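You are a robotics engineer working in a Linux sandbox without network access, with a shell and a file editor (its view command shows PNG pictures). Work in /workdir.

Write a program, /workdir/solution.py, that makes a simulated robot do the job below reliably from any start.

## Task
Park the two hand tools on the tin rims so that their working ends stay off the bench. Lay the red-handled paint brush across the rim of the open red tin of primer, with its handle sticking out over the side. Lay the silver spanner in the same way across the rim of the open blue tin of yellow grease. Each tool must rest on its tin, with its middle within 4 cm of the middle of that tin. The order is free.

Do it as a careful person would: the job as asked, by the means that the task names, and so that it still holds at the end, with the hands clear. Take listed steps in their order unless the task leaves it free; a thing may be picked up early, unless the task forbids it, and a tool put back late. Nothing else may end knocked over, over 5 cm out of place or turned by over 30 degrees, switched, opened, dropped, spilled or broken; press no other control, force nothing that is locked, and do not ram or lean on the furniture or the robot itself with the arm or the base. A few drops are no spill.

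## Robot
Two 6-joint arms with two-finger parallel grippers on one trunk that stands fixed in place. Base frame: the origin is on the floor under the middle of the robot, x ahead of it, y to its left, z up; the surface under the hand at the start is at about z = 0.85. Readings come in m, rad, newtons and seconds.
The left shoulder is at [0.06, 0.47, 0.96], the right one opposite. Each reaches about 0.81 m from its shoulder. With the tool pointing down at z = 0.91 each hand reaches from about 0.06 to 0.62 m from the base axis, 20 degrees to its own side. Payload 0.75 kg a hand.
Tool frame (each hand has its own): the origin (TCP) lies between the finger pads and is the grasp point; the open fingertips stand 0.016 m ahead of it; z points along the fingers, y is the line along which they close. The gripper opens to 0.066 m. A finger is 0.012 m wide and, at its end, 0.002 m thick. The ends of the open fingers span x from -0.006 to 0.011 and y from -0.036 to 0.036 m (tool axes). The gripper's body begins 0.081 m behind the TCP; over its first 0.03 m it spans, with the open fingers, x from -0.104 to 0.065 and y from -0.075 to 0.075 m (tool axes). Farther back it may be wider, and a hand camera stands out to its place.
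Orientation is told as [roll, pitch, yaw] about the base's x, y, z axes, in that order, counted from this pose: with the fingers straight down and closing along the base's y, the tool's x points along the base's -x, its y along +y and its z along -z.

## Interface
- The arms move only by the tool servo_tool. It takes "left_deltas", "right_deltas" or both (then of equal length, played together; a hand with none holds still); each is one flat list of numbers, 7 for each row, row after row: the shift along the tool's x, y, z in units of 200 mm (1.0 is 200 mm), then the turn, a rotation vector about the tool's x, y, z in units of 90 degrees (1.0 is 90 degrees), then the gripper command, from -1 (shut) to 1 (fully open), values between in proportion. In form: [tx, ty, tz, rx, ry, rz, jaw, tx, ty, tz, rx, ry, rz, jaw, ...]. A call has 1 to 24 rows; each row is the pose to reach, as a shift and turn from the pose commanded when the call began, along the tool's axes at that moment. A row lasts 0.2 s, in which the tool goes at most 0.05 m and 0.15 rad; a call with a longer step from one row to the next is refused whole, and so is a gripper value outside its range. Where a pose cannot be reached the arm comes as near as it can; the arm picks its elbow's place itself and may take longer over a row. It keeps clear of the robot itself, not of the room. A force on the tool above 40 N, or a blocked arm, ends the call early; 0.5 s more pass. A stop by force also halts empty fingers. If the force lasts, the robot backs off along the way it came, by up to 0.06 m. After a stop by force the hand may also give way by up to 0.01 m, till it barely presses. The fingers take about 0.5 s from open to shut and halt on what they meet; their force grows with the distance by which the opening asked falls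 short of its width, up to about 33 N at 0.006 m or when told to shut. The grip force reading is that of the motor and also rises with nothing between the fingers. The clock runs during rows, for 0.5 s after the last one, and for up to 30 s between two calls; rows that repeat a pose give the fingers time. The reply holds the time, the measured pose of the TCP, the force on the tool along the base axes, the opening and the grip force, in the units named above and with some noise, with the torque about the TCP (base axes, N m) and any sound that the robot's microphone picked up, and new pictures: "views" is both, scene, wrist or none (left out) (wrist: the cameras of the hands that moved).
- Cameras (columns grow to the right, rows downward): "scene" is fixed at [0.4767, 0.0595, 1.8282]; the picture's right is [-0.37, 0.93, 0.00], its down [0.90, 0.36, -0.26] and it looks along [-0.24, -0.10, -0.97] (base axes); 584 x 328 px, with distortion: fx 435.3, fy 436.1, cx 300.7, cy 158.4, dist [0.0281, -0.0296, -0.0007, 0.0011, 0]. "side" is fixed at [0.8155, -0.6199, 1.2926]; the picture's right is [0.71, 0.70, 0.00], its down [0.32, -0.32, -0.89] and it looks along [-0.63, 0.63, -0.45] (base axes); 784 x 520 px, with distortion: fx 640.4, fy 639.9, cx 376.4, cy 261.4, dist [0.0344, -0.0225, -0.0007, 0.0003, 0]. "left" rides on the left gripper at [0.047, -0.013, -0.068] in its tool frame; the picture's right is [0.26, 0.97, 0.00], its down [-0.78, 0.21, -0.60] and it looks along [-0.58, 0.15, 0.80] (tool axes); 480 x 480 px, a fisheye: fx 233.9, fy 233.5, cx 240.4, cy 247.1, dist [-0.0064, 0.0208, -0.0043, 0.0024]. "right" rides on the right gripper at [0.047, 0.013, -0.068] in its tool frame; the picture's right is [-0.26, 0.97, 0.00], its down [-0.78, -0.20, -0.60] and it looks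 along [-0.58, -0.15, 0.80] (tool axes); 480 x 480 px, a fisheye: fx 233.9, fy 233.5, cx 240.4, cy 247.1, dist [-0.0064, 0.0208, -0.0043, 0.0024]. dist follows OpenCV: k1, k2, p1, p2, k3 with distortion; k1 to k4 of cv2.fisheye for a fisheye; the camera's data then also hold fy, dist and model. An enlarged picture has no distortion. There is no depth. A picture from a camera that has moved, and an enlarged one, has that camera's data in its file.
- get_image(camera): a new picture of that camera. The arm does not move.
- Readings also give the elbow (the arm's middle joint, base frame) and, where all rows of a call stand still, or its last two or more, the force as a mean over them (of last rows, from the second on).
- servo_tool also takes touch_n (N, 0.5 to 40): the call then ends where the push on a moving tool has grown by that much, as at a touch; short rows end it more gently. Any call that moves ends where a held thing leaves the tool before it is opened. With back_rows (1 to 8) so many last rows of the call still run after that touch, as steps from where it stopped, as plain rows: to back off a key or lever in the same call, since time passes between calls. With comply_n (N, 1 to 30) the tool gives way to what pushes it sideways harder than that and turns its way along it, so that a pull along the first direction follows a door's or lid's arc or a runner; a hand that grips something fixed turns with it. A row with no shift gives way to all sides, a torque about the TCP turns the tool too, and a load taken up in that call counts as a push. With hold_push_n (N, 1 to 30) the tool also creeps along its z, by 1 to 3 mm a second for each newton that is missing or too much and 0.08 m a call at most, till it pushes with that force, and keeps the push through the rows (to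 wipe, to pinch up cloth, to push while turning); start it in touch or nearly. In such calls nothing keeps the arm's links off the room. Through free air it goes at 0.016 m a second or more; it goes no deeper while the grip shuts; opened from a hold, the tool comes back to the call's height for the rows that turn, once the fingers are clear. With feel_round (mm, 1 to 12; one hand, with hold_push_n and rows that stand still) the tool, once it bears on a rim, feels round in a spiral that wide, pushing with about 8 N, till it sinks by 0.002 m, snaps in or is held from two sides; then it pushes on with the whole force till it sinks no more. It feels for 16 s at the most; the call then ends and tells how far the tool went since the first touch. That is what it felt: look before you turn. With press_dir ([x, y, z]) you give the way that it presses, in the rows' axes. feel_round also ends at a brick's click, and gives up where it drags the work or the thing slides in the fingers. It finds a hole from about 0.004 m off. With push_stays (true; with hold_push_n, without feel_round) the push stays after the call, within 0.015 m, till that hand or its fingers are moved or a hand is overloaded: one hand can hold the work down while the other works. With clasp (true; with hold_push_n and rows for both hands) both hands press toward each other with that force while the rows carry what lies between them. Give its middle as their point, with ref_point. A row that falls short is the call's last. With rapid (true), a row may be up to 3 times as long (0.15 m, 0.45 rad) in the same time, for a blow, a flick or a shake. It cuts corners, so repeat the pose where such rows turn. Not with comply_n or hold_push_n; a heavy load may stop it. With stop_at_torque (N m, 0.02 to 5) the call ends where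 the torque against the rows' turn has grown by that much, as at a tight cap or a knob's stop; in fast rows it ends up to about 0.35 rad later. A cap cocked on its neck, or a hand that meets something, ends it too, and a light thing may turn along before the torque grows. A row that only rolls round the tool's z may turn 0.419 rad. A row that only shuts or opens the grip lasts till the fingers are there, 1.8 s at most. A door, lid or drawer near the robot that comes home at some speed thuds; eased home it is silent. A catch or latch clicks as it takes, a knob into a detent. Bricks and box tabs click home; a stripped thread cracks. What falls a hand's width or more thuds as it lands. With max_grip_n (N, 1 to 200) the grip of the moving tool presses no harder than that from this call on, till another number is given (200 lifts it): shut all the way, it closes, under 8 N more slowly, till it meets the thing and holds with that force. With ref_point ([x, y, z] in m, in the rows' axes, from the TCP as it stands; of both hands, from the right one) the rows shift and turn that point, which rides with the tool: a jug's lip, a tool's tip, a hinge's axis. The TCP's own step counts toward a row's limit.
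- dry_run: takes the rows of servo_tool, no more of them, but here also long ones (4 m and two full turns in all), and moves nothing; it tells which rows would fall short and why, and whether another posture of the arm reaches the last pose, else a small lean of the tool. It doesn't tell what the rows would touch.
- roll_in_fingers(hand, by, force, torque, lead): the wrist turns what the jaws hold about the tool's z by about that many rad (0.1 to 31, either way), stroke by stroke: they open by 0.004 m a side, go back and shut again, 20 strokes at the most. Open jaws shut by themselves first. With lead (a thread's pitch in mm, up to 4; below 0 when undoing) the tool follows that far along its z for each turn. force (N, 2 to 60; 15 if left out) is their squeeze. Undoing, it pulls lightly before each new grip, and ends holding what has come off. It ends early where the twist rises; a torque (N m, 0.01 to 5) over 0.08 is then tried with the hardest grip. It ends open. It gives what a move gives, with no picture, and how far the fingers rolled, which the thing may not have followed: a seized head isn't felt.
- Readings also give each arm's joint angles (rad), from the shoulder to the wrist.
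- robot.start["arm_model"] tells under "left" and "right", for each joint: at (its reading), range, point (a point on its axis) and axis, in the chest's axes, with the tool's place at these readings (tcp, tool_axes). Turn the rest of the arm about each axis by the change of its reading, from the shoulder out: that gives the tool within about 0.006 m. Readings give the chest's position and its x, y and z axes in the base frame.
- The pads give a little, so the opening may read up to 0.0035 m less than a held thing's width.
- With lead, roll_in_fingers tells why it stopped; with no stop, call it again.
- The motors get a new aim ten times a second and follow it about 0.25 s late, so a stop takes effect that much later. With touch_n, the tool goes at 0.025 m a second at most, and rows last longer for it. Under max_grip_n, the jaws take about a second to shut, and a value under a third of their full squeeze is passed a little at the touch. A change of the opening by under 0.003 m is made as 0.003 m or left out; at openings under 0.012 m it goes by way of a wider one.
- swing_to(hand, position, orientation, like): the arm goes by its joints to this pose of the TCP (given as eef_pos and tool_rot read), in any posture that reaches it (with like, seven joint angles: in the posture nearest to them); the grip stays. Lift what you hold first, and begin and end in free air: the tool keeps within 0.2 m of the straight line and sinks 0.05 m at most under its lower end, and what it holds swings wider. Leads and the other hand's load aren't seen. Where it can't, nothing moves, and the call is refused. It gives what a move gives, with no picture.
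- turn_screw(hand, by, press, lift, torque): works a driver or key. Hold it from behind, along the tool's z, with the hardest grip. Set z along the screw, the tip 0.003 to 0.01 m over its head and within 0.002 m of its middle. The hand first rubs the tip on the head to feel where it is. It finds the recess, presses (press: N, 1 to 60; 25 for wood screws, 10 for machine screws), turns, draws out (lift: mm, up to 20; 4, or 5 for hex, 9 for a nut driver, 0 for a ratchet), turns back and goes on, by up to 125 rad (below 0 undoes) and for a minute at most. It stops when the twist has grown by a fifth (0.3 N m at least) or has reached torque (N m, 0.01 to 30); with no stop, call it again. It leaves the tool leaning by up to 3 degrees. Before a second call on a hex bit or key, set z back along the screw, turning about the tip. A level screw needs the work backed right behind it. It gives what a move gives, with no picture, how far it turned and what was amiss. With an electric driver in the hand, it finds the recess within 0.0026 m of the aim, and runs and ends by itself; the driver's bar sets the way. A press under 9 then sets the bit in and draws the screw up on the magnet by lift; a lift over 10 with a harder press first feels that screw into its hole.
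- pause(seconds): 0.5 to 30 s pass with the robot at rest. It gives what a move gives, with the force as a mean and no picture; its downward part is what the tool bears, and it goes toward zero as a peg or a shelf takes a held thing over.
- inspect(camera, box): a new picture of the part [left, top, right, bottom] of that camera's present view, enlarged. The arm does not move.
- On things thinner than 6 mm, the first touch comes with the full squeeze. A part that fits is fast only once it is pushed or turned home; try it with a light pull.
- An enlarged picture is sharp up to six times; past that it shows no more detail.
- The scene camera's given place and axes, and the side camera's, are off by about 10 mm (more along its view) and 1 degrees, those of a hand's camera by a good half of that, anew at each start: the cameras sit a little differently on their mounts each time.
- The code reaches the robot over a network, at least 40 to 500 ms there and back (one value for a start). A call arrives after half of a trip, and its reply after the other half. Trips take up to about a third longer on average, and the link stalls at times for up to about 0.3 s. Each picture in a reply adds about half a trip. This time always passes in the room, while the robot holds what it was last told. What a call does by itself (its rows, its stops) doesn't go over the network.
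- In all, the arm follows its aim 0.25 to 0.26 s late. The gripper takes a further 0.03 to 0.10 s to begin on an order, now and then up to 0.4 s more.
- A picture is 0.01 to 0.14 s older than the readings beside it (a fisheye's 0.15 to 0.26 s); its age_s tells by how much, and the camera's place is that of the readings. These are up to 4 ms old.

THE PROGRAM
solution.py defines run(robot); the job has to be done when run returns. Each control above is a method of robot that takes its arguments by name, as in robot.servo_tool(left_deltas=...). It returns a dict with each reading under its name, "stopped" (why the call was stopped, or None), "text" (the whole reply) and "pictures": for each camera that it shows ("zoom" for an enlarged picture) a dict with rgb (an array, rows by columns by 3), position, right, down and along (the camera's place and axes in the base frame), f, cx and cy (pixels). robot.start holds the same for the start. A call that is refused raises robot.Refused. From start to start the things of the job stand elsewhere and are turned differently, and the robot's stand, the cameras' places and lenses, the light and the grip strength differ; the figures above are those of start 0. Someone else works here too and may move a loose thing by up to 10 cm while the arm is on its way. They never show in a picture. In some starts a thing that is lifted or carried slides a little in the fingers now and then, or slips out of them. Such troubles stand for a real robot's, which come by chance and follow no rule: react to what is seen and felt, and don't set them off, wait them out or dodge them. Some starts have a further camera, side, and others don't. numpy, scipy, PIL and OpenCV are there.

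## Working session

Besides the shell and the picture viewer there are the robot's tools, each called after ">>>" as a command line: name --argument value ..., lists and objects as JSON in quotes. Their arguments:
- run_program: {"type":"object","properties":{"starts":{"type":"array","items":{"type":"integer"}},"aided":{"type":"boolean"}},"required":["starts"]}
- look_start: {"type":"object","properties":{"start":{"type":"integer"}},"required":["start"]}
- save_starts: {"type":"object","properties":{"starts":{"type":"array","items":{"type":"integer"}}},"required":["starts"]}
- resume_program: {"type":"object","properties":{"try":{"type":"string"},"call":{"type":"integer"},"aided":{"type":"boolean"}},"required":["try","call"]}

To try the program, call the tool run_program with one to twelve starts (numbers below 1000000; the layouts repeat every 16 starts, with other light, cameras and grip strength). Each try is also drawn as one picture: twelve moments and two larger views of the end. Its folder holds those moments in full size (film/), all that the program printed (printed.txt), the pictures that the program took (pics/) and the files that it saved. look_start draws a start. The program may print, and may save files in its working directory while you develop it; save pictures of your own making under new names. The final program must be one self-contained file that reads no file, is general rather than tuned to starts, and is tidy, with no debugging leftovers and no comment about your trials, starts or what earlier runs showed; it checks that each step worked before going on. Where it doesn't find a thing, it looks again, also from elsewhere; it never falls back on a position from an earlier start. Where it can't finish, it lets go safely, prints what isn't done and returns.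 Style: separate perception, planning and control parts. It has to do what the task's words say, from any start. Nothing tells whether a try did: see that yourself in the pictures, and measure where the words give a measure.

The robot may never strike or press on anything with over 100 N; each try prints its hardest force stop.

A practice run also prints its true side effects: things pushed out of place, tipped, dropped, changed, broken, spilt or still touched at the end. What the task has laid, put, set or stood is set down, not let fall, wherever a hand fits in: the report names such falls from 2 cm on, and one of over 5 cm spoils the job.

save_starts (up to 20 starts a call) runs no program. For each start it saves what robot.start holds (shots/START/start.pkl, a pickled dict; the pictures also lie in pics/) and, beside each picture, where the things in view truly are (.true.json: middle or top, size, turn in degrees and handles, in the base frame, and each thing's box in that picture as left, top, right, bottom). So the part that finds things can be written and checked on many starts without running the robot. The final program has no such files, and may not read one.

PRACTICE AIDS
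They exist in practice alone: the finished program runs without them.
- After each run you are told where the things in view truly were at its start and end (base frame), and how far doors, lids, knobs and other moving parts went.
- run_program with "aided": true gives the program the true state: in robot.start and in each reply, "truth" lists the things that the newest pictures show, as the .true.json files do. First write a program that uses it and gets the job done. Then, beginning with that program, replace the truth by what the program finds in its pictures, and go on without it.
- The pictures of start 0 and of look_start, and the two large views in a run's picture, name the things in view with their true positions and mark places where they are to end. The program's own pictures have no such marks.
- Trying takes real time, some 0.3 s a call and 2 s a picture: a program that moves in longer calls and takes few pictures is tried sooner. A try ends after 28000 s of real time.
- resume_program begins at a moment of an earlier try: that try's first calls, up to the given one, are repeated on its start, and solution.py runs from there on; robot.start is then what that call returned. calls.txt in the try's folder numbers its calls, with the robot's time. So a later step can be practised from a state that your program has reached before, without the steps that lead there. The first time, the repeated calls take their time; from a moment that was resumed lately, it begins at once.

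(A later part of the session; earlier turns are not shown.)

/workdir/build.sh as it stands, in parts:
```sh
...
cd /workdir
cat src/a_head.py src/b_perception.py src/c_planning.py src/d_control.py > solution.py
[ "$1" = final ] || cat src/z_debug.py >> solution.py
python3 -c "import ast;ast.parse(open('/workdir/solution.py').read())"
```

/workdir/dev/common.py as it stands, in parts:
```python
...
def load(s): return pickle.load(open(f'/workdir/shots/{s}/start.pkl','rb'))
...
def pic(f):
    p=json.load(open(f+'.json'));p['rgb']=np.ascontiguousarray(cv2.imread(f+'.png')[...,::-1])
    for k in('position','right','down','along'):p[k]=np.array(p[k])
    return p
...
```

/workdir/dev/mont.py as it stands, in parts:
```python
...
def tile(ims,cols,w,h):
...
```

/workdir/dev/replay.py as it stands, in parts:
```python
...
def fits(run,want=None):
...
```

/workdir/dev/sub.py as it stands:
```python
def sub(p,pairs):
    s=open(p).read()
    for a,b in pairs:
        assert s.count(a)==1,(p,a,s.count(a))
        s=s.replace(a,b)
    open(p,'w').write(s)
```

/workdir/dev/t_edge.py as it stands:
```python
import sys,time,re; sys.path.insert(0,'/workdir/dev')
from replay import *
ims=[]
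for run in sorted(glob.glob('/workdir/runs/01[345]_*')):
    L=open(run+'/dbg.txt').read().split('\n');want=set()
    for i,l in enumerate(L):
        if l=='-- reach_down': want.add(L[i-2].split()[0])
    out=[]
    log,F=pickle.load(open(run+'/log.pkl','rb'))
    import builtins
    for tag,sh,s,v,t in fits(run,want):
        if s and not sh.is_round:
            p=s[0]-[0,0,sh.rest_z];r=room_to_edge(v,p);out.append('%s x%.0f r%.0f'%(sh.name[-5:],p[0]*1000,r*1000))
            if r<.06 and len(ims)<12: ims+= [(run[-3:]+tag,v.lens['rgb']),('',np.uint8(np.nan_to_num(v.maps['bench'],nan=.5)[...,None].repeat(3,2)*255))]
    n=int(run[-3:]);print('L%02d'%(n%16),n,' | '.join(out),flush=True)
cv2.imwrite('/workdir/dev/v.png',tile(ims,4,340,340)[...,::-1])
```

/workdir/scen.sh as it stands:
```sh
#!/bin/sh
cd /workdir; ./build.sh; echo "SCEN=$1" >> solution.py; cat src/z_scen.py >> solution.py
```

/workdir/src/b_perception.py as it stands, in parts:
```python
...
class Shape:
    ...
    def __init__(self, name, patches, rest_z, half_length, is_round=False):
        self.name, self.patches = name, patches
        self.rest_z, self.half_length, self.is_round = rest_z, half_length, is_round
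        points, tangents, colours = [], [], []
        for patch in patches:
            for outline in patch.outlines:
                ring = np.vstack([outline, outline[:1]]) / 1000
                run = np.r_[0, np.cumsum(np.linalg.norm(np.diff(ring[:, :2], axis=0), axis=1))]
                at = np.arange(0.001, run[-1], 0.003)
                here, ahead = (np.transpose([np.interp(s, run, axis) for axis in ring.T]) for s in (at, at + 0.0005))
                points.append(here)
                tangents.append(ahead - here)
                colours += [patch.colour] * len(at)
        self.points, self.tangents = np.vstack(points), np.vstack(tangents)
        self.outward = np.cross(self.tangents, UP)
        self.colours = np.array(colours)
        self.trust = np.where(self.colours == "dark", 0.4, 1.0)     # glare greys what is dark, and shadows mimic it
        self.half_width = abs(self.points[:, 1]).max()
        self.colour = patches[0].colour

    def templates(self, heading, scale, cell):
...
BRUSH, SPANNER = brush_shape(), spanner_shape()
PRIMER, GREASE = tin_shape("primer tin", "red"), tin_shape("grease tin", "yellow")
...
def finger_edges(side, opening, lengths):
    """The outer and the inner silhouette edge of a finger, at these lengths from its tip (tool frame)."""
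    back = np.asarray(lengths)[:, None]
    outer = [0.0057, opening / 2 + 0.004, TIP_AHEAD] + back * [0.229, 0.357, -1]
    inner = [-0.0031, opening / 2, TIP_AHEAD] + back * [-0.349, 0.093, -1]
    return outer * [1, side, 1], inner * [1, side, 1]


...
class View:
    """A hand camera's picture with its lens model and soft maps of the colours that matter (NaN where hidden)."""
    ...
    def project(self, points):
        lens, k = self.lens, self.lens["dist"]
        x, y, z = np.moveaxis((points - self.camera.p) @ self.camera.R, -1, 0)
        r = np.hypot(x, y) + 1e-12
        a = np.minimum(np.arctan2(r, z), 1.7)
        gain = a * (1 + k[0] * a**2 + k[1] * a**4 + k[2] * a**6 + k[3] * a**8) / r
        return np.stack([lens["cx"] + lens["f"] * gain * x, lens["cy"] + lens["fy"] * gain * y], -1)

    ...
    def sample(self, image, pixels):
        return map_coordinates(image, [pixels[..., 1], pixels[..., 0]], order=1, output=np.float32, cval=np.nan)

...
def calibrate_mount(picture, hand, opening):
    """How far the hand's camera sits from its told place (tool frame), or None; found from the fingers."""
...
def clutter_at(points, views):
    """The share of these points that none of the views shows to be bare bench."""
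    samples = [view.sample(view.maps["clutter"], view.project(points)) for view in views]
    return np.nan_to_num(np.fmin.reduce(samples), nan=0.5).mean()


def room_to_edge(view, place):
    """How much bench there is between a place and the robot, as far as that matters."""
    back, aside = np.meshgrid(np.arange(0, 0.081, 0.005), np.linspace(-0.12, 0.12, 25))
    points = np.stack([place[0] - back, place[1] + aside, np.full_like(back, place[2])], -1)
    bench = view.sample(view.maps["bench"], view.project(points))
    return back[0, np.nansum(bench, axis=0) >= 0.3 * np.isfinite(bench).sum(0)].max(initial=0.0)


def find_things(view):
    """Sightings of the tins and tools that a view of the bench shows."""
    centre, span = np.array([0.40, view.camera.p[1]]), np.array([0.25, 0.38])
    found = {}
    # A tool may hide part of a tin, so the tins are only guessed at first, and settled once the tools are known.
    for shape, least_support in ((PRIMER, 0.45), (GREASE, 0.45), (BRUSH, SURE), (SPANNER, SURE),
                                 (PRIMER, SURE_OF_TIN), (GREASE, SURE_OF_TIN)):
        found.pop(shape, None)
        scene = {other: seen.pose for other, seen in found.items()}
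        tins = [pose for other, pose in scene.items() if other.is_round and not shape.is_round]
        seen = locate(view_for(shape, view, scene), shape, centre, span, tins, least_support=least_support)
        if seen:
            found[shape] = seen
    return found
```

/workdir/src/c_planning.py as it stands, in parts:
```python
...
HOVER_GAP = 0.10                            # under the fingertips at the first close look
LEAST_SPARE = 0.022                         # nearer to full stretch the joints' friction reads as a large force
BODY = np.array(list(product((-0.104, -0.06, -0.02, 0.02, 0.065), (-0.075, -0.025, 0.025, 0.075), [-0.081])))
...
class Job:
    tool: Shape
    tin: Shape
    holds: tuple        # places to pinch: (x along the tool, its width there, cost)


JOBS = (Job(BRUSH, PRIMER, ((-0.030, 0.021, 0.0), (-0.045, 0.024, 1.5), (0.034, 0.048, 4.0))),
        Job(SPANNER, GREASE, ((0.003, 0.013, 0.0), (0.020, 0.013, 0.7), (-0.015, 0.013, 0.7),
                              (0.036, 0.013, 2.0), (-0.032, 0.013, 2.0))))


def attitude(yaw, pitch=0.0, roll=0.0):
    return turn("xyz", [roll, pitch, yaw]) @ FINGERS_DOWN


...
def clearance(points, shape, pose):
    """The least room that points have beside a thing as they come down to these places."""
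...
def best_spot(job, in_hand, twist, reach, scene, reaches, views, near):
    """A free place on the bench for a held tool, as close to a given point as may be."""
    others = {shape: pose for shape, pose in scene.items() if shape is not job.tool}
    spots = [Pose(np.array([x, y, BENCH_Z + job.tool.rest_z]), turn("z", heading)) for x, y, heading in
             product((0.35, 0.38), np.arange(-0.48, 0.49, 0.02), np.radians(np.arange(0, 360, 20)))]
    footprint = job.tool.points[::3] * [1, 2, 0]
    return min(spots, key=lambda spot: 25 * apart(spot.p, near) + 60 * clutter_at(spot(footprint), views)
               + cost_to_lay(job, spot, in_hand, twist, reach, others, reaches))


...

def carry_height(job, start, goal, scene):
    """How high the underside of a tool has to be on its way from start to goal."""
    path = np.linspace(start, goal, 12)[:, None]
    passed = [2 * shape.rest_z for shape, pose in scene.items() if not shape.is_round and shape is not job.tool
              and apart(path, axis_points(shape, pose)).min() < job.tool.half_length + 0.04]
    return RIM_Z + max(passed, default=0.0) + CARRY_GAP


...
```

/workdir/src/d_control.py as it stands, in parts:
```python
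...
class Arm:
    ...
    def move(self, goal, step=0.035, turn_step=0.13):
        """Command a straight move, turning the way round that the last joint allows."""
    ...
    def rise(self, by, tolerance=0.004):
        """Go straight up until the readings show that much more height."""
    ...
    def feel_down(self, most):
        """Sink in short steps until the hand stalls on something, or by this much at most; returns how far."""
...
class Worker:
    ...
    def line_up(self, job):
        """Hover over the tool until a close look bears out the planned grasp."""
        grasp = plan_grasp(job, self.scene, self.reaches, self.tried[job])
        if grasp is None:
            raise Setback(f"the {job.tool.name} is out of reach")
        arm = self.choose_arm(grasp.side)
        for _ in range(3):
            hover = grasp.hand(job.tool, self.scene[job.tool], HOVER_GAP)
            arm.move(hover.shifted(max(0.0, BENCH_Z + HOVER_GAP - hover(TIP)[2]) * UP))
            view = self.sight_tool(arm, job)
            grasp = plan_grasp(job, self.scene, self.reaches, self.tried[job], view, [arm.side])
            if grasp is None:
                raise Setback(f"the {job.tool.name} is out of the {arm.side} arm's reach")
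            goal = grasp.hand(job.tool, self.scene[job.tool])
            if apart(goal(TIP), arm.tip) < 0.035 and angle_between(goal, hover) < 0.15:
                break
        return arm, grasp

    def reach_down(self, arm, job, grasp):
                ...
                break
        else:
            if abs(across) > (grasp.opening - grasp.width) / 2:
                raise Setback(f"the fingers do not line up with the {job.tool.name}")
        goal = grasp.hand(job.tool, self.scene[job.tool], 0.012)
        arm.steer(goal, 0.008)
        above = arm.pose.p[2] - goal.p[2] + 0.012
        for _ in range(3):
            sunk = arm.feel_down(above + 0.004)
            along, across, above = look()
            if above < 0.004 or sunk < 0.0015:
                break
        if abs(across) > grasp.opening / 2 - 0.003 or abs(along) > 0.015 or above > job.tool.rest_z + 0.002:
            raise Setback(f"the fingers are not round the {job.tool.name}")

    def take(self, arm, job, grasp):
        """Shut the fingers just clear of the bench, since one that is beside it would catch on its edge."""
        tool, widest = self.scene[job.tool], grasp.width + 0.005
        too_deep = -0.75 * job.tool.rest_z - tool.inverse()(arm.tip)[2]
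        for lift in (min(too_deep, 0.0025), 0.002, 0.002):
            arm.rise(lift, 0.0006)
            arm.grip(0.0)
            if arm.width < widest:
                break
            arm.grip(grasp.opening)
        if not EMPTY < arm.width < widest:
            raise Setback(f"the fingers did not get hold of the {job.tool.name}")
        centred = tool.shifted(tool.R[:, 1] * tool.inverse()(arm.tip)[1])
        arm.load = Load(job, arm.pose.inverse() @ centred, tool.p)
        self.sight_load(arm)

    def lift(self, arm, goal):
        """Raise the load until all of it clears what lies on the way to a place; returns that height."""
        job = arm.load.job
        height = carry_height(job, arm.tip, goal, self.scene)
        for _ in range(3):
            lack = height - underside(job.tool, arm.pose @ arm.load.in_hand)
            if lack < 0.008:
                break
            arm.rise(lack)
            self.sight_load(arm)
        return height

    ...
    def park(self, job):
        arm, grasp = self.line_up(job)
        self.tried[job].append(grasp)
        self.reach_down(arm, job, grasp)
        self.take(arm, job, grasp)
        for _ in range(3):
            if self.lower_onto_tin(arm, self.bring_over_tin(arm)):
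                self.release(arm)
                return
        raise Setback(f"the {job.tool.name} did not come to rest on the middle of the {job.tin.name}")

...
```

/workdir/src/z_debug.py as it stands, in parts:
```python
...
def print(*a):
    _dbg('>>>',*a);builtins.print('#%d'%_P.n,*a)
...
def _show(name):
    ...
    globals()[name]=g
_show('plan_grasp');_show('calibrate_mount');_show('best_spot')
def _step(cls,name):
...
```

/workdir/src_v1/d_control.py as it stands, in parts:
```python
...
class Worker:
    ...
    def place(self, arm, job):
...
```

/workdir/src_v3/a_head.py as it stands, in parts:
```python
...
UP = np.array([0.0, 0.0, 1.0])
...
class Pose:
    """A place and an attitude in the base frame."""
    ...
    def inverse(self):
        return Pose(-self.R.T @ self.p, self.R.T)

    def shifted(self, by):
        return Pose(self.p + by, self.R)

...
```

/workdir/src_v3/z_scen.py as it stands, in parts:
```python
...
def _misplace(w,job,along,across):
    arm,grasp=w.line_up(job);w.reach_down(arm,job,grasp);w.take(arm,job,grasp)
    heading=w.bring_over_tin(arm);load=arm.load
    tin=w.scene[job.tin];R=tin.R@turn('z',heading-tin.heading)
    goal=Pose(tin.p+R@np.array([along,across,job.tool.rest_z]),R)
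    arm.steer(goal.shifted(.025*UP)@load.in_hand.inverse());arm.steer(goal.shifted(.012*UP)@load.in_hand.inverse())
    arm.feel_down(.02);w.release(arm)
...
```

View /workdir/dev/v.png

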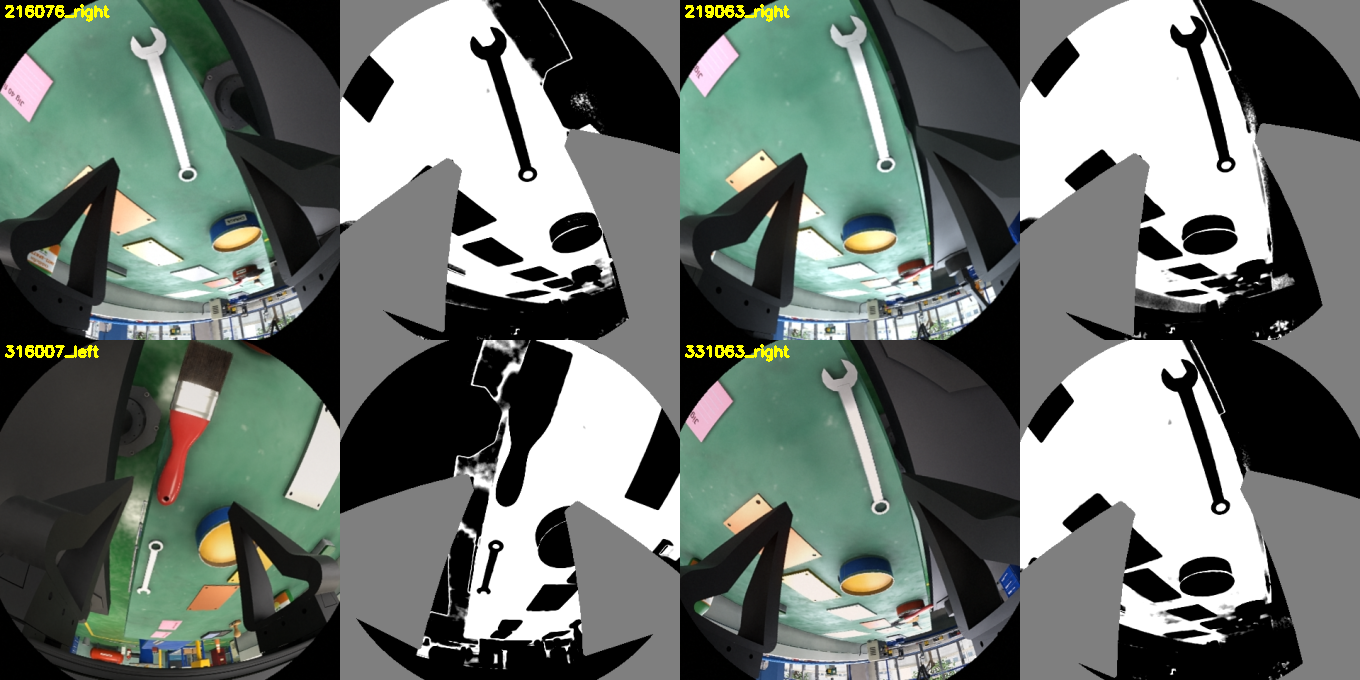

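```bash
cd /workdir && python3 - <<'EOF'
import re
p='src/b_perception.py';s=open(p).read()
a=s.index('def room_to_edge');b=s.index('def find_things')
s=s[:a]+'''def room_to_edge(view, place):
    """How much bench there is between a place and the robot, as far as that matters."""
    back, aside = np.meshgrid(np.arange(0, 0.081, 0.005), np.linspace(-0.25, 0.25, 51))
    pixels = view.project(np.stack([place[0] - back, place[1] + aside, np.full_like(back, place[2])], -1))
    bench, clutter = (view.sample(view.maps[name], pixels) for name in ("bench", "clutter"))
    beyond = np.maximum(1 - bench - clutter, 0)
    return back[0, np.nansum(bench - 2 * beyond, axis=0).cumsum().argmax()]


'''+s[b:]
open(p,'w').write(s)
EOF
python3 dev/t_edge.py | sort | sed 's/ | anner x[0-9]* r80//g; s/brush x[0-9]* r80//g' | grep " r"
```

```text
L00 208  |  | anner x379 r75
L01 337  | anner x343 r70
L02 210  | anner x372 r70
L02 322  | anner x372 r70
L02 338  | anner x372 r70
L03 211 brush x332 r70 |  | anner x316 r70
L03 323 brush x333 r75 | anner x316 r70 | anner x318 r70
L03 339 brush x332 r70 | anner x317 r65
L04 212  | anner x266 r65
L04 324  | anner x268 r65
L08 216  | anner x297 r45
L10 218  | anner x255 r55
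L10 330  | anner x256 r55
L11 219 brush x275 r75 | anner x238 r30
L11 331  | anner x240 r30
L12 316 brush x265 r25 | anner x278 r30
L12 332 brush x264 r30 | brush x303 r55 |  | anner x281 r30 | anner x277 r25
L14 318 brush x337 r75 | 
L14 334 brush x335 r75
L15 319  | anner x316 r70
```

```bash
cd /workdir && python3 - <<'EOF'
import sys; sys.path.insert(0,'dev')
from sub import sub
sub('src/b_perception.py',[("""        self.half_width = abs(self.points[:, 1]).max()
""","""        self.half_width = abs(self.points[:, 1]).max()
        self.footprint = self.points[::3] * [1, 2, 0]               # with room for fingers at its sides
""")])
sub('src/c_planning.py',[("""    footprint = job.tool.points[::3] * [1, 2, 0]
""",""),
("clutter_at(spot(footprint), views)","clutter_at(spot(job.tool.footprint), views)"),
("""    holds: tuple        # places to pinch: (x along the tool, its width there, cost)
""","""    tip_gap: float      # fingertips above the tool's underside; below zero they feel for the bench
    holds: tuple        # places to pinch: (x along the tool, its width there, cost)
"""),
("""JOBS = (Job(BRUSH, PRIMER, ((-0.030, 0.021, 0.0), (-0.045, 0.024, 1.5), (0.034, 0.048, 4.0))),
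        Job(SPANNER, GREASE, ((0.003, 0.013, 0.0), (0.020, 0.013, 0.7), (-0.015, 0.013, 0.7),
                              (0.036, 0.013, 2.0), (-0.032, 0.013, 2.0))))
""","""JOBS = (Job(BRUSH, PRIMER, 0.003, ((-0.030, 0.021, 0.0), (-0.045, 0.024, 1.5), (0.034, 0.048, 4.0))),
        Job(SPANNER, GREASE, -0.004, ((0.003, 0.013, 0.0), (0.020, 0.013, 0.7), (-0.015, 0.013, 0.7),
                                      (0.036, 0.013, 2.0), (-0.032, 0.013, 2.0))))
"""),
("""LEAST_SPARE =""","""EDGE_ROOM = 0.07                            # from a tool that is lifted high to the bench's edge
LEAST_SPARE ="""),
("""def carry_height(""","""def way_in(job, scene, room):
    \"\"\"A free shift that takes a tool away from the bench's edge, or None.\"\"\"
    outline = scene[job.tool](job.tool.footprint)
    for share, aside in product((1.0, 0.6), (0.0, -0.02, 0.02)):
        shift = np.array([share * (EDGE_ROOM - room), aside, 0.0])
        if shift[0] > 0.012 and all(clearance(outline + shift, shape, pose) > 0.012
                                    for shape, pose in scene.items() if shape is not job.tool):
            return shift
    return None


def carry_height(""")])
sub('src/d_control.py',[("""        \"\"\"Hover over the tool until a close look bears out the planned grasp.\"\"\"
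""","""        \"\"\"Hover over the tool until a close look bears out the planned grasp; returns arm, grasp and that view.\"\"\"
"""),
("""        return arm, grasp
""","""        return arm, grasp, view
"""),
("""arm.feel_down(above + 0.004)""","""arm.feel_down(above - job.tip_gap)"""),
("""        \"\"\"Shut the fingers just clear of the bench, since one that is beside it would catch on its edge.\"\"\"
        tool, widest = self.scene[job.tool], grasp.width + 0.005
        too_deep = -0.75 * job.tool.rest_z - tool.inverse()(arm.tip)[2]
        for lift in (min(too_deep, 0.0025), 0.002, 0.002):
""","""        \"\"\"Shut the fingers on the tool, a little higher if one of them catches on the bench's edge.\"\"\"
        tool, widest = self.scene[job.tool], grasp.width + 0.005
        for lift in (0.0, 0.002, 0.002):
"""),
("""    def lift(self, arm, goal):
""","""    def draw_in(self, arm, room):
        \"\"\"Take the load away from the bench's edge at a low height, so that it cannot fall to the floor.\"\"\"
        shift = way_in(arm.load.job, self.scene, room)
        if shift is not None:
            arm.rise(0.008)
            arm.move(arm.commanded.shifted(shift + 0.012 * UP), 0.015)

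    def lift(self, arm, goal):
"""),
("""        arm, grasp = self.line_up(job)
""","""        arm, grasp, view = self.line_up(job)
        room = room_to_edge(view, self.scene[job.tool].p)
"""),
("""        self.take(arm, job, grasp)
""","""        self.take(arm, job, grasp)
        self.draw_in(arm, room)
""")])
sub('src/z_scen.py',[("arm,grasp=w.line_up","arm,grasp,_=w.line_up")])
sub('src/z_debug.py',[("_show('best_spot')","_show('best_spot');_show('way_in');_show('room_to_edge')")])
EOF
./build.sh; cat > dev/short.py <<'EOF'
import sys,re,glob
for d in sorted(glob.glob('/workdir/runs/%s_*'%sys.argv[1]),key=lambda d:int(d.split('start')[1])):
    L=open(d+'/dbg.txt').read().split('\n');out=[]
    for i,l in enumerate(L):
        if l=='-- take':
            g=re.search(r'tip@\[([^\]]*)\]',L[i-1]).group(1).split()[2];ws=[]
            for m in L[i+1:]:
                if not m.startswith(' #'): break
                if re.search(r' g[23]\d ',m): ws.append(re.search(r' w([\d.]+) ',m).group(1))
            out.append('%s%s/w%s'%('B' if 'brush' in L[i-1] else 'S',g,'+'.join(ws)))
        if 'way_in [' in l: out.append('in'+re.search(r'\[([^\]]*)\]',l).group(1).replace(' ',''))
        if l in('-- search_tin','-- set_aside'): out.append(l[3:])
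        if l.startswith('>>> Setback'): out.append('!'+l.split()[-1][:5] if 'slipped' not in l else '!slip')
    F=max(sum(float(x)**2 for x in m.split())**.5 for l in L for m in re.findall(r' F \[([^\]]*)\]',l))
    print(d.split('start')[1],'F%.0f'%F,' '.join(out))
EOF
```

```text
(no output)
```

>>> run_program --starts '[332,348,364,331,347,346]' --aided true

```text
start 332: the program ran to its end; ended at 224 s after 147 calls; force stops 0; side effects: none; picture: runs/019_start332/film.png
truly, at the start (base frame, m): paint brush middle [0.272, 0.078, 0.858], turned 91.0 degrees; open primer tin middle [0.322, 0.266, 0.87], turned -81.0 degrees; seventeen millimetre spanner middle [0.281, -0.213, 0.854], turned -89.0 degrees; open grease tin middle [0.392, -0.068, 0.87], turned 14.0 degrees; bare stop plate middle [0.525, 0.123, 0.854], turned -88.0 degrees; sanding block middle [0.345, 0.403, 0.865], turned -98.0 degrees; oversprayed earth plate middle [0.525, 0.403, 0.852], turned -94.0 degrees; bronze slide plate middle [0.525, -0.137, 0.854], turned -92.0 degrees; spatter shield middle [0.485, -0.32, 0.851], turned -87.0 degrees
truly, at the end (base frame, m): paint brush middle [0.319, 0.273, 0.898], turned 111.0 degrees; open primer tin middle [0.322, 0.266, 0.87], turned -81.0 degrees; seventeen millimetre spanner middle [0.39, -0.072, 0.892], turned -82.0 degrees; open grease tin middle [0.392, -0.068, 0.87], turned 14.0 degrees; sanding block middle [0.345, 0.403, 0.865], turned -98.0 degrees; job card middle [0.425, -0.58, 0.851], turned -86.0 degrees; spatter shield middle [0.485, -0.32, 0.851], turned -87.0 degrees; oversprayed earth plate middle [0.525, 0.403, 0.852], turned -94.0 degrees; wire brush middle [0.345, 0.72, 0.87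], turned -86.0 degrees; rusty foot plate middle [0.525, 0.663, 0.854], turned -87.0 degrees; job card middle [0.425, -0.75, 0.851], turned -93.0 degrees; bronze slide plate middle [0.525, -0.137, 0.854], turned -92.0 degrees
truly, parts that move: anti-spatter spray trigger turns from 0 (shut) to 20 (open) degrees: -0 at the start, -0 to -0 on the way, -0 at the end
#28 Setback: the paint brush slipped out of the fingers.
#147 The paint brush rests across the primer tin.
#147 The spanner rests across the grease tin.

start 348: the program ran to its end; ended at 184 s after 135 calls; force stops 0; side effects: none; picture: runs/019_start348/film.png
truly, at the start (base frame, m): paint brush middle [0.272, 0.078, 0.858], turned 90.0 degrees; open primer tin middle [0.322, 0.266, 0.87], turned -81.0 degrees; seventeen millimetre spanner middle [0.281, -0.213, 0.854], turned -89.0 degrees; open grease tin middle [0.392, -0.068, 0.87], turned 14.0 degrees; bare stop plate middle [0.525, 0.123, 0.854], turned -88.0 degrees; sanding block middle [0.345, 0.403, 0.865], turned -98.0 degrees; bronze slide plate middle [0.525, -0.137, 0.854], turned -92.0 degrees; oversprayed earth plate middle [0.525, 0.403, 0.852], turned -94.0 degrees; spatter shield middle [0.485, -0.32, 0.851], turned -87.0 degrees; grease pad middle [0.74, -0.08, 0.866]
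truly, at the end (base frame, m): paint brush middle [0.319, 0.273, 0.898], turned 111.0 degrees; open primer tin middle [0.322, 0.266, 0.87], turned -81.0 degrees; seventeen millimetre spanner middle [0.391, -0.068, 0.892], turned -82.0 degrees; open grease tin middle [0.392, -0.068, 0.87], turned 14.0 degrees; sanding block middle [0.345, 0.403, 0.865], turned -98.0 degrees; job card middle [0.425, -0.58, 0.851], turned -86.0 degrees; spatter shield middle [0.485, -0.32, 0.851], turned -87.0 degrees; oversprayed earth plate middle [0.525, 0.403, 0.852], turned -94.0 degrees; rusty foot plate middle [0.525, 0.663, 0.854], turned -87.0 degrees; job card middle [0.425, -0.75, 0.851], turned -93.0 degrees; bronze slide plate middle [0.525, -0.137, 0.854], turned -92.0 degrees
truly, parts that move: screws drawer slides from 0 (shut) to 464 (open) mm: 0 at the start, 0 to 0 on the way, 0 at the end; anti-spatter spray trigger turns from 0 (shut) to 20 (open) degrees: -0 at the start, -0 to -0 on the way, -0 at the end
#12 Setback: the paint brush has moved.
#135 The paint brush rests across the primer tin.
#135 The spanner rests across the grease tin.

start 364: the program ran to its end; ended at 201 s after 151 calls; force stops 0; side effects: none; picture: runs/019_start364/film.png
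truly, at the start (base frame, m): paint brush middle [0.272, 0.078, 0.858], turned 90.0 degrees; open primer tin middle [0.322, 0.266, 0.87], turned -81.0 degrees; seventeen millimetre spanner middle [0.281, -0.213, 0.854], turned -89.0 degrees; open grease tin middle [0.392, -0.068, 0.87], turned 14.0 degrees; bare stop plate middle [0.525, 0.123, 0.854], turned -88.0 degrees; bronze slide plate middle [0.525, -0.137, 0.854], turned -92.0 degrees; sanding block middle [0.345, 0.403, 0.865], turned -98.0 degrees; spatter shield middle [0.485, -0.32, 0.851], turned -87.0 degrees; oversprayed earth plate middle [0.525, 0.403, 0.852], turned -94.0 degrees; grease pad middle [0.74, -0.08, 0.866]
truly, at the end (base frame, m): paint brush middle [0.319, 0.273, 0.898], turned 111.0 degrees; open primer tin middle [0.322, 0.266, 0.87], turned -81.0 degrees; seventeen millimetre spanner middle [0.391, -0.065, 0.892], turned -82.0 degrees; open grease tin middle [0.392, -0.068, 0.87], turned 14.0 degrees; sanding block middle [0.345, 0.403, 0.865], turned -98.0 degrees; job card middle [0.425, -0.58, 0.851], turned -86.0 degrees; spatter shield middle [0.485, -0.32, 0.851], turned -87.0 degrees; oversprayed earth plate middle [0.525, 0.403, 0.852], turned -94.0 degrees; wire brush middle [0.345, 0.72, 0.87], turned -86.0 degrees; rusty foot plate middle [0.525, 0.663, 0.854], turned -87.0 degrees; job card middle [0.425, -0.75, 0.851], turned -93.0 degrees; bronze slide plate middle [0.525, -0.137, 0.854], turned -92.0 degrees
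truly, parts that move: screws drawer slides from 0 (shut) to 464 (open) mm: 0 at the start, 0 to 0 on the way, 0 at the end; anti-spatter spray trigger turns from 0 (shut) to 20 (open) degrees: -0 at the start, -0 to -0 on the way, -0 at the end
#28 Setback: the paint brush slipped out of the fingers.
#151 The paint brush rests across the primer tin.
#151 The spanner rests across the grease tin.

start 331: the program ran to its end; ended at 320 s after 174 calls; force stops 0; side effects: none; picture: runs/019_start331/film.png
truly, at the start (base frame, m): paint brush middle [0.279, 0.097, 0.858], turned 26.0 degrees; open primer tin middle [0.276, 0.256, 0.87], turned -156.0 degrees; seventeen millimetre spanner middle [0.231, -0.341, 0.854], turned -97.0 degrees; open grease tin middle [0.324, -0.103, 0.87], turned 75.0 degrees; bare stop plate middle [0.475, 0.172, 0.854], turned -88.0 degrees; bronze slide plate middle [0.475, -0.088, 0.854], turned -92.0 degrees; spatter shield middle [0.435, -0.27, 0.851], turned -87.0 degrees; grease pad middle [0.69, -0.03, 0.866]; sanding block middle [0.295, 0.452, 0.865], turned -98.0 degrees; oversprayed earth plate middle [0.475, 0.452, 0.852], turned -94.0 degrees; job card middle [0.375, -0.53, 0.851], turned -86.0 degrees; anti-spatter spray trigger middle [0.735, -0.233, 1.075], turned to -0.0 degrees (shut 0.0, open 20.0)
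truly, at the end (base frame, m): paint brush middle [0.282, 0.263, 0.898], turned 43.0 degrees; open primer tin middle [0.276, 0.256, 0.87], turned -156.0 degrees; seventeen millimetre spanner middle [0.328, -0.104, 0.892], turned -73.0 degrees; open grease tin middle [0.324, -0.103, 0.87], turned 75.0 degrees; sanding block middle [0.295, 0.452, 0.865], turned -98.0 degrees; job card middle [0.375, -0.53, 0.851], turned -86.0 degrees; oversprayed earth plate middle [0.475, 0.452, 0.852], turned -94.0 degrees; spatter shield middle [0.435, -0.27, 0.851], turned -87.0 degrees; job card middle [0.375, -0.7, 0.851], turned -93.0 degrees; wire brush middle [0.295, 0.77, 0.87], turned -86.0 degrees; bare stop plate middle [0.475, 0.172, 0.854], turned -88.0 degrees; rusty foot plate middle [0.475, 0.712, 0.854], turned -87.0 degrees
truly, parts that move: anti-spatter spray trigger turns from 0 (shut) to 20 (open) degrees: -0 at the start, -0 to -0 on the way, -0 at the end; screws drawer slides from 0 (shut) to 464 (open) mm: 0 at the start, 0 to 0 on the way, 0 at the end; bolts drawer slides from 0 (shut) to 464 (open) mm: 0 at the start, 0 to 0 on the way, 0 at the end
#25 Setback: the paint brush slipped out of the fingers.
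#55 Setback: the paint brush slipped out of the fingers.
#174 The paint brush rests across the primer tin.
#174 The spanner rests across the grease tin.

start 347: the program ran to its end; ended at 812 s after 482 calls; force stops 0; side effects: ring spanner lies in grease tin, not on its rim; picture: runs/019_start347/film.png
truly, at the start (base frame, m): paint brush middle [0.279, 0.097, 0.858], turned 26.0 degrees; open primer tin middle [0.276, 0.256, 0.87], turned -156.0 degrees; seventeen millimetre spanner middle [0.231, -0.341, 0.854], turned -97.0 degrees; open grease tin middle [0.324, -0.103, 0.87], turned 75.0 degrees; bare stop plate middle [0.475, 0.172, 0.854], turned -88.0 degrees; bronze slide plate middle [0.475, -0.088, 0.854], turned -92.0 degrees; spatter shield middle [0.435, -0.27, 0.851], turned -87.0 degrees; sanding block middle [0.295, 0.452, 0.865], turned -98.0 degrees; grease pad middle [0.69, -0.03, 0.866]; oversprayed earth plate middle [0.475, 0.452, 0.852], turned -94.0 degrees; job card middle [0.375, -0.53, 0.851], turned -86.0 degrees; anti-spatter spray trigger middle [0.735, -0.233, 1.075], turned to -0.0 degrees (shut 0.0, open 20.0)
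truly, at the end (base frame, m): paint brush middle [0.285, 0.265, 0.898], turned 43.0 degrees; open primer tin middle [0.276, 0.256, 0.87], turned -156.0 degrees; seventeen millimetre spanner middle [0.231, -0.341, 0.854], turned -97.0 degrees; open grease tin middle [0.324, -0.103, 0.87], turned 75.0 degrees; sanding block middle [0.295, 0.452, 0.865], turned -98.0 degrees; job card middle [0.375, -0.53, 0.851], turned -86.0 degrees; oversprayed earth plate middle [0.475, 0.452, 0.852], turned -94.0 degrees; spatter shield middle [0.435, -0.27, 0.851], turned -87.0 degrees; job card middle [0.375, -0.7, 0.851], turned -93.0 degrees; wire brush middle [0.295, 0.77, 0.87], turned -86.0 degrees; bare stop plate middle [0.475, 0.172, 0.854], turned -88.0 degrees; rusty foot plate middle [0.475, 0.712, 0.854], turned -87.0 degrees
truly, parts that move: anti-spatter spray trigger turns from 0 (shut) to 20 (open) degrees: -0 at the start, -0 to -0 on the way, -0 at the end; screws drawer slides from 0 (shut) to 464 (open) mm: 0 at the start, 0 to 0 on the way, 0 at the end; bolts drawer slides from 0 (shut) to 464 (open) mm: 0 at the start, 0 to 0 on the way, 0 at the end
#12 Setback: the paint brush has moved.
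#40 Setback: the paint brush slipped out of the fingers.
#120 Setback: the fingers are not round the spanner.
#145 Setback: the fingers are not round the spanner.
#166 Setback: the fingers are not round the spanner.
#192 Setback: the fingers are not round the spanner.
#213 Setback: the fingers are not round the spanner.
#239 Setback: the fingers are not round the spanner.
#260 Setback: the fingers are not round the spanner.
#286 Setback: the fingers are not round the spanner.
#315 Setback: the fingers are not round the spanner.
#336 Setback: the fingers are not round the spanner.
#357 Setback: the fingers are not round the spanner.
#378 Setback: the fingers are not round the spanner.
#404 Setback: the fingers are not round the spanner.
#425 Setback: the fingers are not round the spanner.
#452 Setback: the fingers are not round the spanner.
#478 Setback: the fingers are not round the spanner.
#482 The paint brush rests across the primer tin.
#482 Not done: the spanner is not seen resting on the grease tin.

start 346: the program ran to its end; ended at 151 s after 112 calls; force stops 0; side effects: none; picture: runs/019_start346/film.png
truly, at the start (base frame, m): paint brush middle [0.303, 0.124, 0.858], turned 0.0 degrees; open primer tin middle [0.261, 0.267, 0.87], turned 26.0 degrees; seventeen millimetre spanner middle [0.259, -0.301, 0.854], turned 98.0 degrees; open grease tin middle [0.245, 0.018, 0.87], turned 87.0 degrees; bare stop plate middle [0.475, 0.164, 0.854], turned -88.0 degrees; bronze slide plate middle [0.475, -0.096, 0.854], turned -92.0 degrees; sanding block middle [0.295, 0.444, 0.865], turned -98.0 degrees; oversprayed earth plate middle [0.475, 0.444, 0.852], turned -94.0 degrees; spatter shield middle [0.435, -0.37, 0.851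], turned -87.0 degrees; grease pad middle [0.69, -0.13, 0.866]
truly, at the end (base frame, m): paint brush middle [0.268, 0.273, 0.898], turned 9.0 degrees; open primer tin middle [0.261, 0.267, 0.87], turned 26.0 degrees; seventeen millimetre spanner middle [0.244, 0.017, 0.892], turned 123.0 degrees; open grease tin middle [0.245, 0.018, 0.87], turned 87.0 degrees; sanding block middle [0.295, 0.444, 0.865], turned -98.0 degrees; spatter shield middle [0.435, -0.37, 0.851], turned -87.0 degrees; oversprayed earth plate middle [0.475, 0.444, 0.852], turned -94.0 degrees; wire brush middle [0.295, 0.67, 0.87], turned -86.0 degrees; job card middle [0.375, -0.63, 0.851], turned -86.0 degrees; bare stop plate middle [0.475, 0.164, 0.854], turned -88.0 degrees; anti-spatter spray trigger middle [0.735, -0.333, 1.075], turned to -0.0 degrees (shut 0.0, open 20.0)
truly, parts that move: anti-spatter spray trigger turns from 0 (shut) to 20 (open) degrees: -0 at the start, -0 to -0 on the way, -0 at the end; screws drawer slides from 0 (shut) to 464 (open) mm: 0 at the start, 0 to 0 on the way, 0 at the end
#112 The paint brush rests across the primer tin.
#112 The spanner rests across the grease tin.
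```

```bash
cd /workdir && python3 dev/short.py 019 | cut -c1-200; grep "calibrate_mount" runs/019_start347/dbg.txt | head -8 | tr '\n' ' '; echo; awk '/ #9[0-9] t/{f=1} f' runs/019_start347/dbg.txt | grep -v "loc \|tin" | cut -c1-150 | sed -n '4,42p'
```

```text
331 F18 B2.7/w21.4 !slip B2.8/w21.9 in15.0.0. !slip B2.4/w21.9 S1./w13.3 in40.0.0.
332 F28 B0.8/w21.6 in45.0.0. !slip B1.9/w21.5 S0.4/w13.4 in40.0.0.
346 F27 B2.3/w22.1 S2.4/w13.4 in15.0.0.
347 F34 !moved B1.2/w21.7 !slip B2.1/w21.7 !spann !spann !spann !spann !spann !spann !spann !spann !spann !spann !spann !spann !spann !spann !spann !spann
348 F29 !moved B1.3/w21.4 S1.1/w13.2 in40.0.0.
364 F27 B1.3/w21.4 in45.0.0. !slip B1.1/w21.4 S0.5/w13.3 in40.0.0.
    calibrate_mount [-4.4 -0.1  5.1] 0.9s     calibrate_mount [-1.5 -4.8  7. ] 0.8s     calibrate_mount [-4.2 -0.   4.9] 0.8s     calibrate_mount [-5.2 -2.5 16.2] 0.7s     calibrate_mount [-4.3 -0.1  5.6] 0.8s     calibrate_mount [-5.3 -2.4 16.6] 0.7s 
-- -> True
-- release
 #93 t155 l n3 cmd [259.8 240.9 909. ] [40 -1  1] lag [ 0.5 -1.2  0.6] F [ 2 -3 -2] w46.0 g0  
 #94 t157 l n6 cmd [259.8 240.9 983. ] [40 -1  1] lag [-1.5  0.7 -7.7] F [ -1   0 -11] w46.0 g0  
 #95 t158 l n2 cmd [259.8 240.9 991.3] [40 -1  1] lag [-1.   0.6 -8.9] F [  0   0 -10] w46.0 g0  
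 #96 t159 l n3 cmd [259.8 240.9 991.3] [40 -1  1] lag [-0.7 -0.  -7.7] F [ -2   1 -10] w65.7 g0  
-- check
 #97 t161 r n2 cmd [ 300. -420. 1120.] [0 0 0] lag [-1.7  0.9  2.9] F [-1  0 -1] w66.1 g0  
 #98 t164 l n13 cmd [ 277.5  253.7 1060.6] [-45 -15   0] lag [ 1.3 -0.3 -5.6] F [ 3 -4 -4] w65.7 g0  
-- -> True
-- check
-- -> False
-- line_up
    plan_grasp right x3 open35 flip180 pitch0 roll0 0.1s
 #100 t168 l n8 cmd [ 300.  420. 1120.] [0 0 0] lag [-1.4  1.3 -1.3] F [-10   1 -11] w65.7 g0  
 #101 t172 r n12 cmd [ 257.4 -345.8  966. ] [82  0  0] lag [-0.3  1.2  6.1] F [2 0 6] w66.1 g0  
   102_right fol spanner: p [ 236 -345  842] h-96 sl1.6 s0.99 v1.00 tip@[  1.8  20.7 117.7] rel-2 | true [ 231 -341  854] y-97 t0 
    plan_grasp right x3 open35 flip180 pitch0 roll0 0.0s
    room_to_edge 0.03 0.0s
-- reach_down
 #103 t174 r n3 cmd [ 257.4 -345.8  966. ] [82  0  0] lag [-1.2  1.5  5.3] F [-1 -3  2] w35.0 g0  
 #104 t175 r n3 cmd [ 235.6 -347.1  924.4] [84  0  0] lag [1.  2.1 5.1] F [ 2 -1  6] w35.0 g0  
   105_right fol spanner: p [ 235 -342  844] h-95 sl1.9 s0.98 v1.00 tip@[ 7.3  2.1 73.6] rel-2 | true [ 231 -341  854] y-97 t0 
 #106 t177 r n3 cmd [ 234.5 -344.9  890.7] [85  0  0] lag [2.1 2.8 5.9] F [2 0 7] w35.0 g0  
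   107_right fol spanner: p [ 233 -339  844] h-95 sl1.8 s0.99 v0.94 tip@[ 6.   3.7 40.2] rel-2 | true [ 231 -341  854] y-97 t0 
 #108 t178 r n2 cmd [ 231.7 -342.9  877.3] [85  0  0] lag [2.6 3.6 5.4] F [2 0 8] w35.0 g0  
   109_right fol spanner: p [ 233 -337  844] h-95 sl1.4 s0.99 v0.88 tip@[ 3.6  1.4 26.7] rel-2 | true [ 231 -341  854] y-97 t0 
 #110 t180 r n3 cmd [ 230.8 -342.7  862.6] [85  0  0] lag [2.5 3.4 6.2] F [2 0 7] w35.0 g0  
-- feel_down
 #111 t181 r n2 cmd [ 230.8 -342.7  860.6] [85  0  0] lag [1.6 3.3 5.8] F [2 1 8] w35.0 g0  
 #112 t182 r n2 cmd [ 230.8 -342.7  858.6] [85  0  0] lag [1.8 3.2 7.7] F [-2 -1 14] w34.6 g0  
 #113 t183 r n2 cmd [ 230.8 -342.7  856.6] [85  0  0] lag [2.1 3.2 9.6] F [-3 -3 26] w34.2 g0  
 #114 t184 r n2 cmd [ 230.8 -342.7  865. ] [85  0  0] lag [0.3 2.6 1.5] F [ 3 -1 -5] w35.3 g1  
   115_right fol spanner: p [ 232 -337  844] h-94 sl1.2 s0.99 v0.84 tip@[ 5.4 -0.5 10.5] rel-1 | true [ 231 -341  854] y-97 t0 
-- feel_down
 #116 t186 r n2 cmd [ 230.8 -342.7  863. ] [85  0  0] lag [0.  2.5 3.6] F [0 1 4] w35.0 g0  
 #117 t187 r n2 cmd [ 230.8 -342.7  861. ] [85  0  0] lag [0.2 2.5 5.5] F [ 1  0 10] w35.0 g0  
 #118 t188 r n2 cmd [ 230.8 -342.7  859. ] [85  0  0] lag [0.6 2.5 7.3] F [-4 -2 19] w34.2 g0  
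 #119 t189 r n2 cmd [ 230.8 -342.7  869.7] [85  0  0] lag [-3.6 -0.1 -2.6] F [  1   0 -12] w35.0 g0  
```

```bash
cd /workdir && grep -A1 calibrate_mount runs/019_start347/dbg.txt | grep -o "0[0-9][0-9]_[a-z]*" | head; cat > dev/t_cal.py <<'EOF'
import sys; sys.path.insert(0,'/workdir/dev')
from replay import *
run='/workdir/runs/'+sys.argv[1];ims=[]
log,F=pickle.load(open(run+'/log.pkl','rb'));st=log[0][3]
side=sys.argv[2]
p0=pic(f'{run}/pics/000_{side}');h0=Pose(np.array(st[side+'_eef_pos']),attitude(*st[side+'_tool_rot'][::-1]))
V={'000':(p0,h0)}
for tag,sh,s,v,t in fits(run,{'%03d_%s'%(int(n),side) for n in sys.argv[3].split(',')}): V[tag]=(v.lens,v.hand)
for tag,(p,h) in V.items():
    e=calibrate_mount(p,h,.066);v=View(p);print(tag,None if e is None else e*1000)
    im=cv2.resize(p['rgb'],None,fx=3,fy=3,interpolation=cv2.INTER_CUBIC)
    for err,col in ((e,(255,0,255)),(np.array(eval(sys.argv[4]))/1000,(0,255,255))):
        if err is None: continue
        for sd in(-1,1):
            for edge in finger_edges(sd,.066,np.linspace(0,.03,12)):
                for u in v.project(h(edge-err)): cv2.circle(im,tuple(np.round((u+.5)*3-.5).astype(int)),3,col,-1)
    ims.append((tag,im[420:1080,150:1290]))
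cv2.imwrite('/workdir/dev/v.png',tile(ims,2,800,463)[...,::-1])
EOF
python3 dev/t_cal.py 019_start347 right 4,19,102 "[-1.5,-4.8,7]"
```

```text
003_left
004_right
007_left
019_right
000 [-1.5 -4.8  7.1]
004_right [-5.3 -2.5 16.3]
019_right [-5.3 -2.4 16.7]
102_right [-0.9 -4.2  4.8]
```

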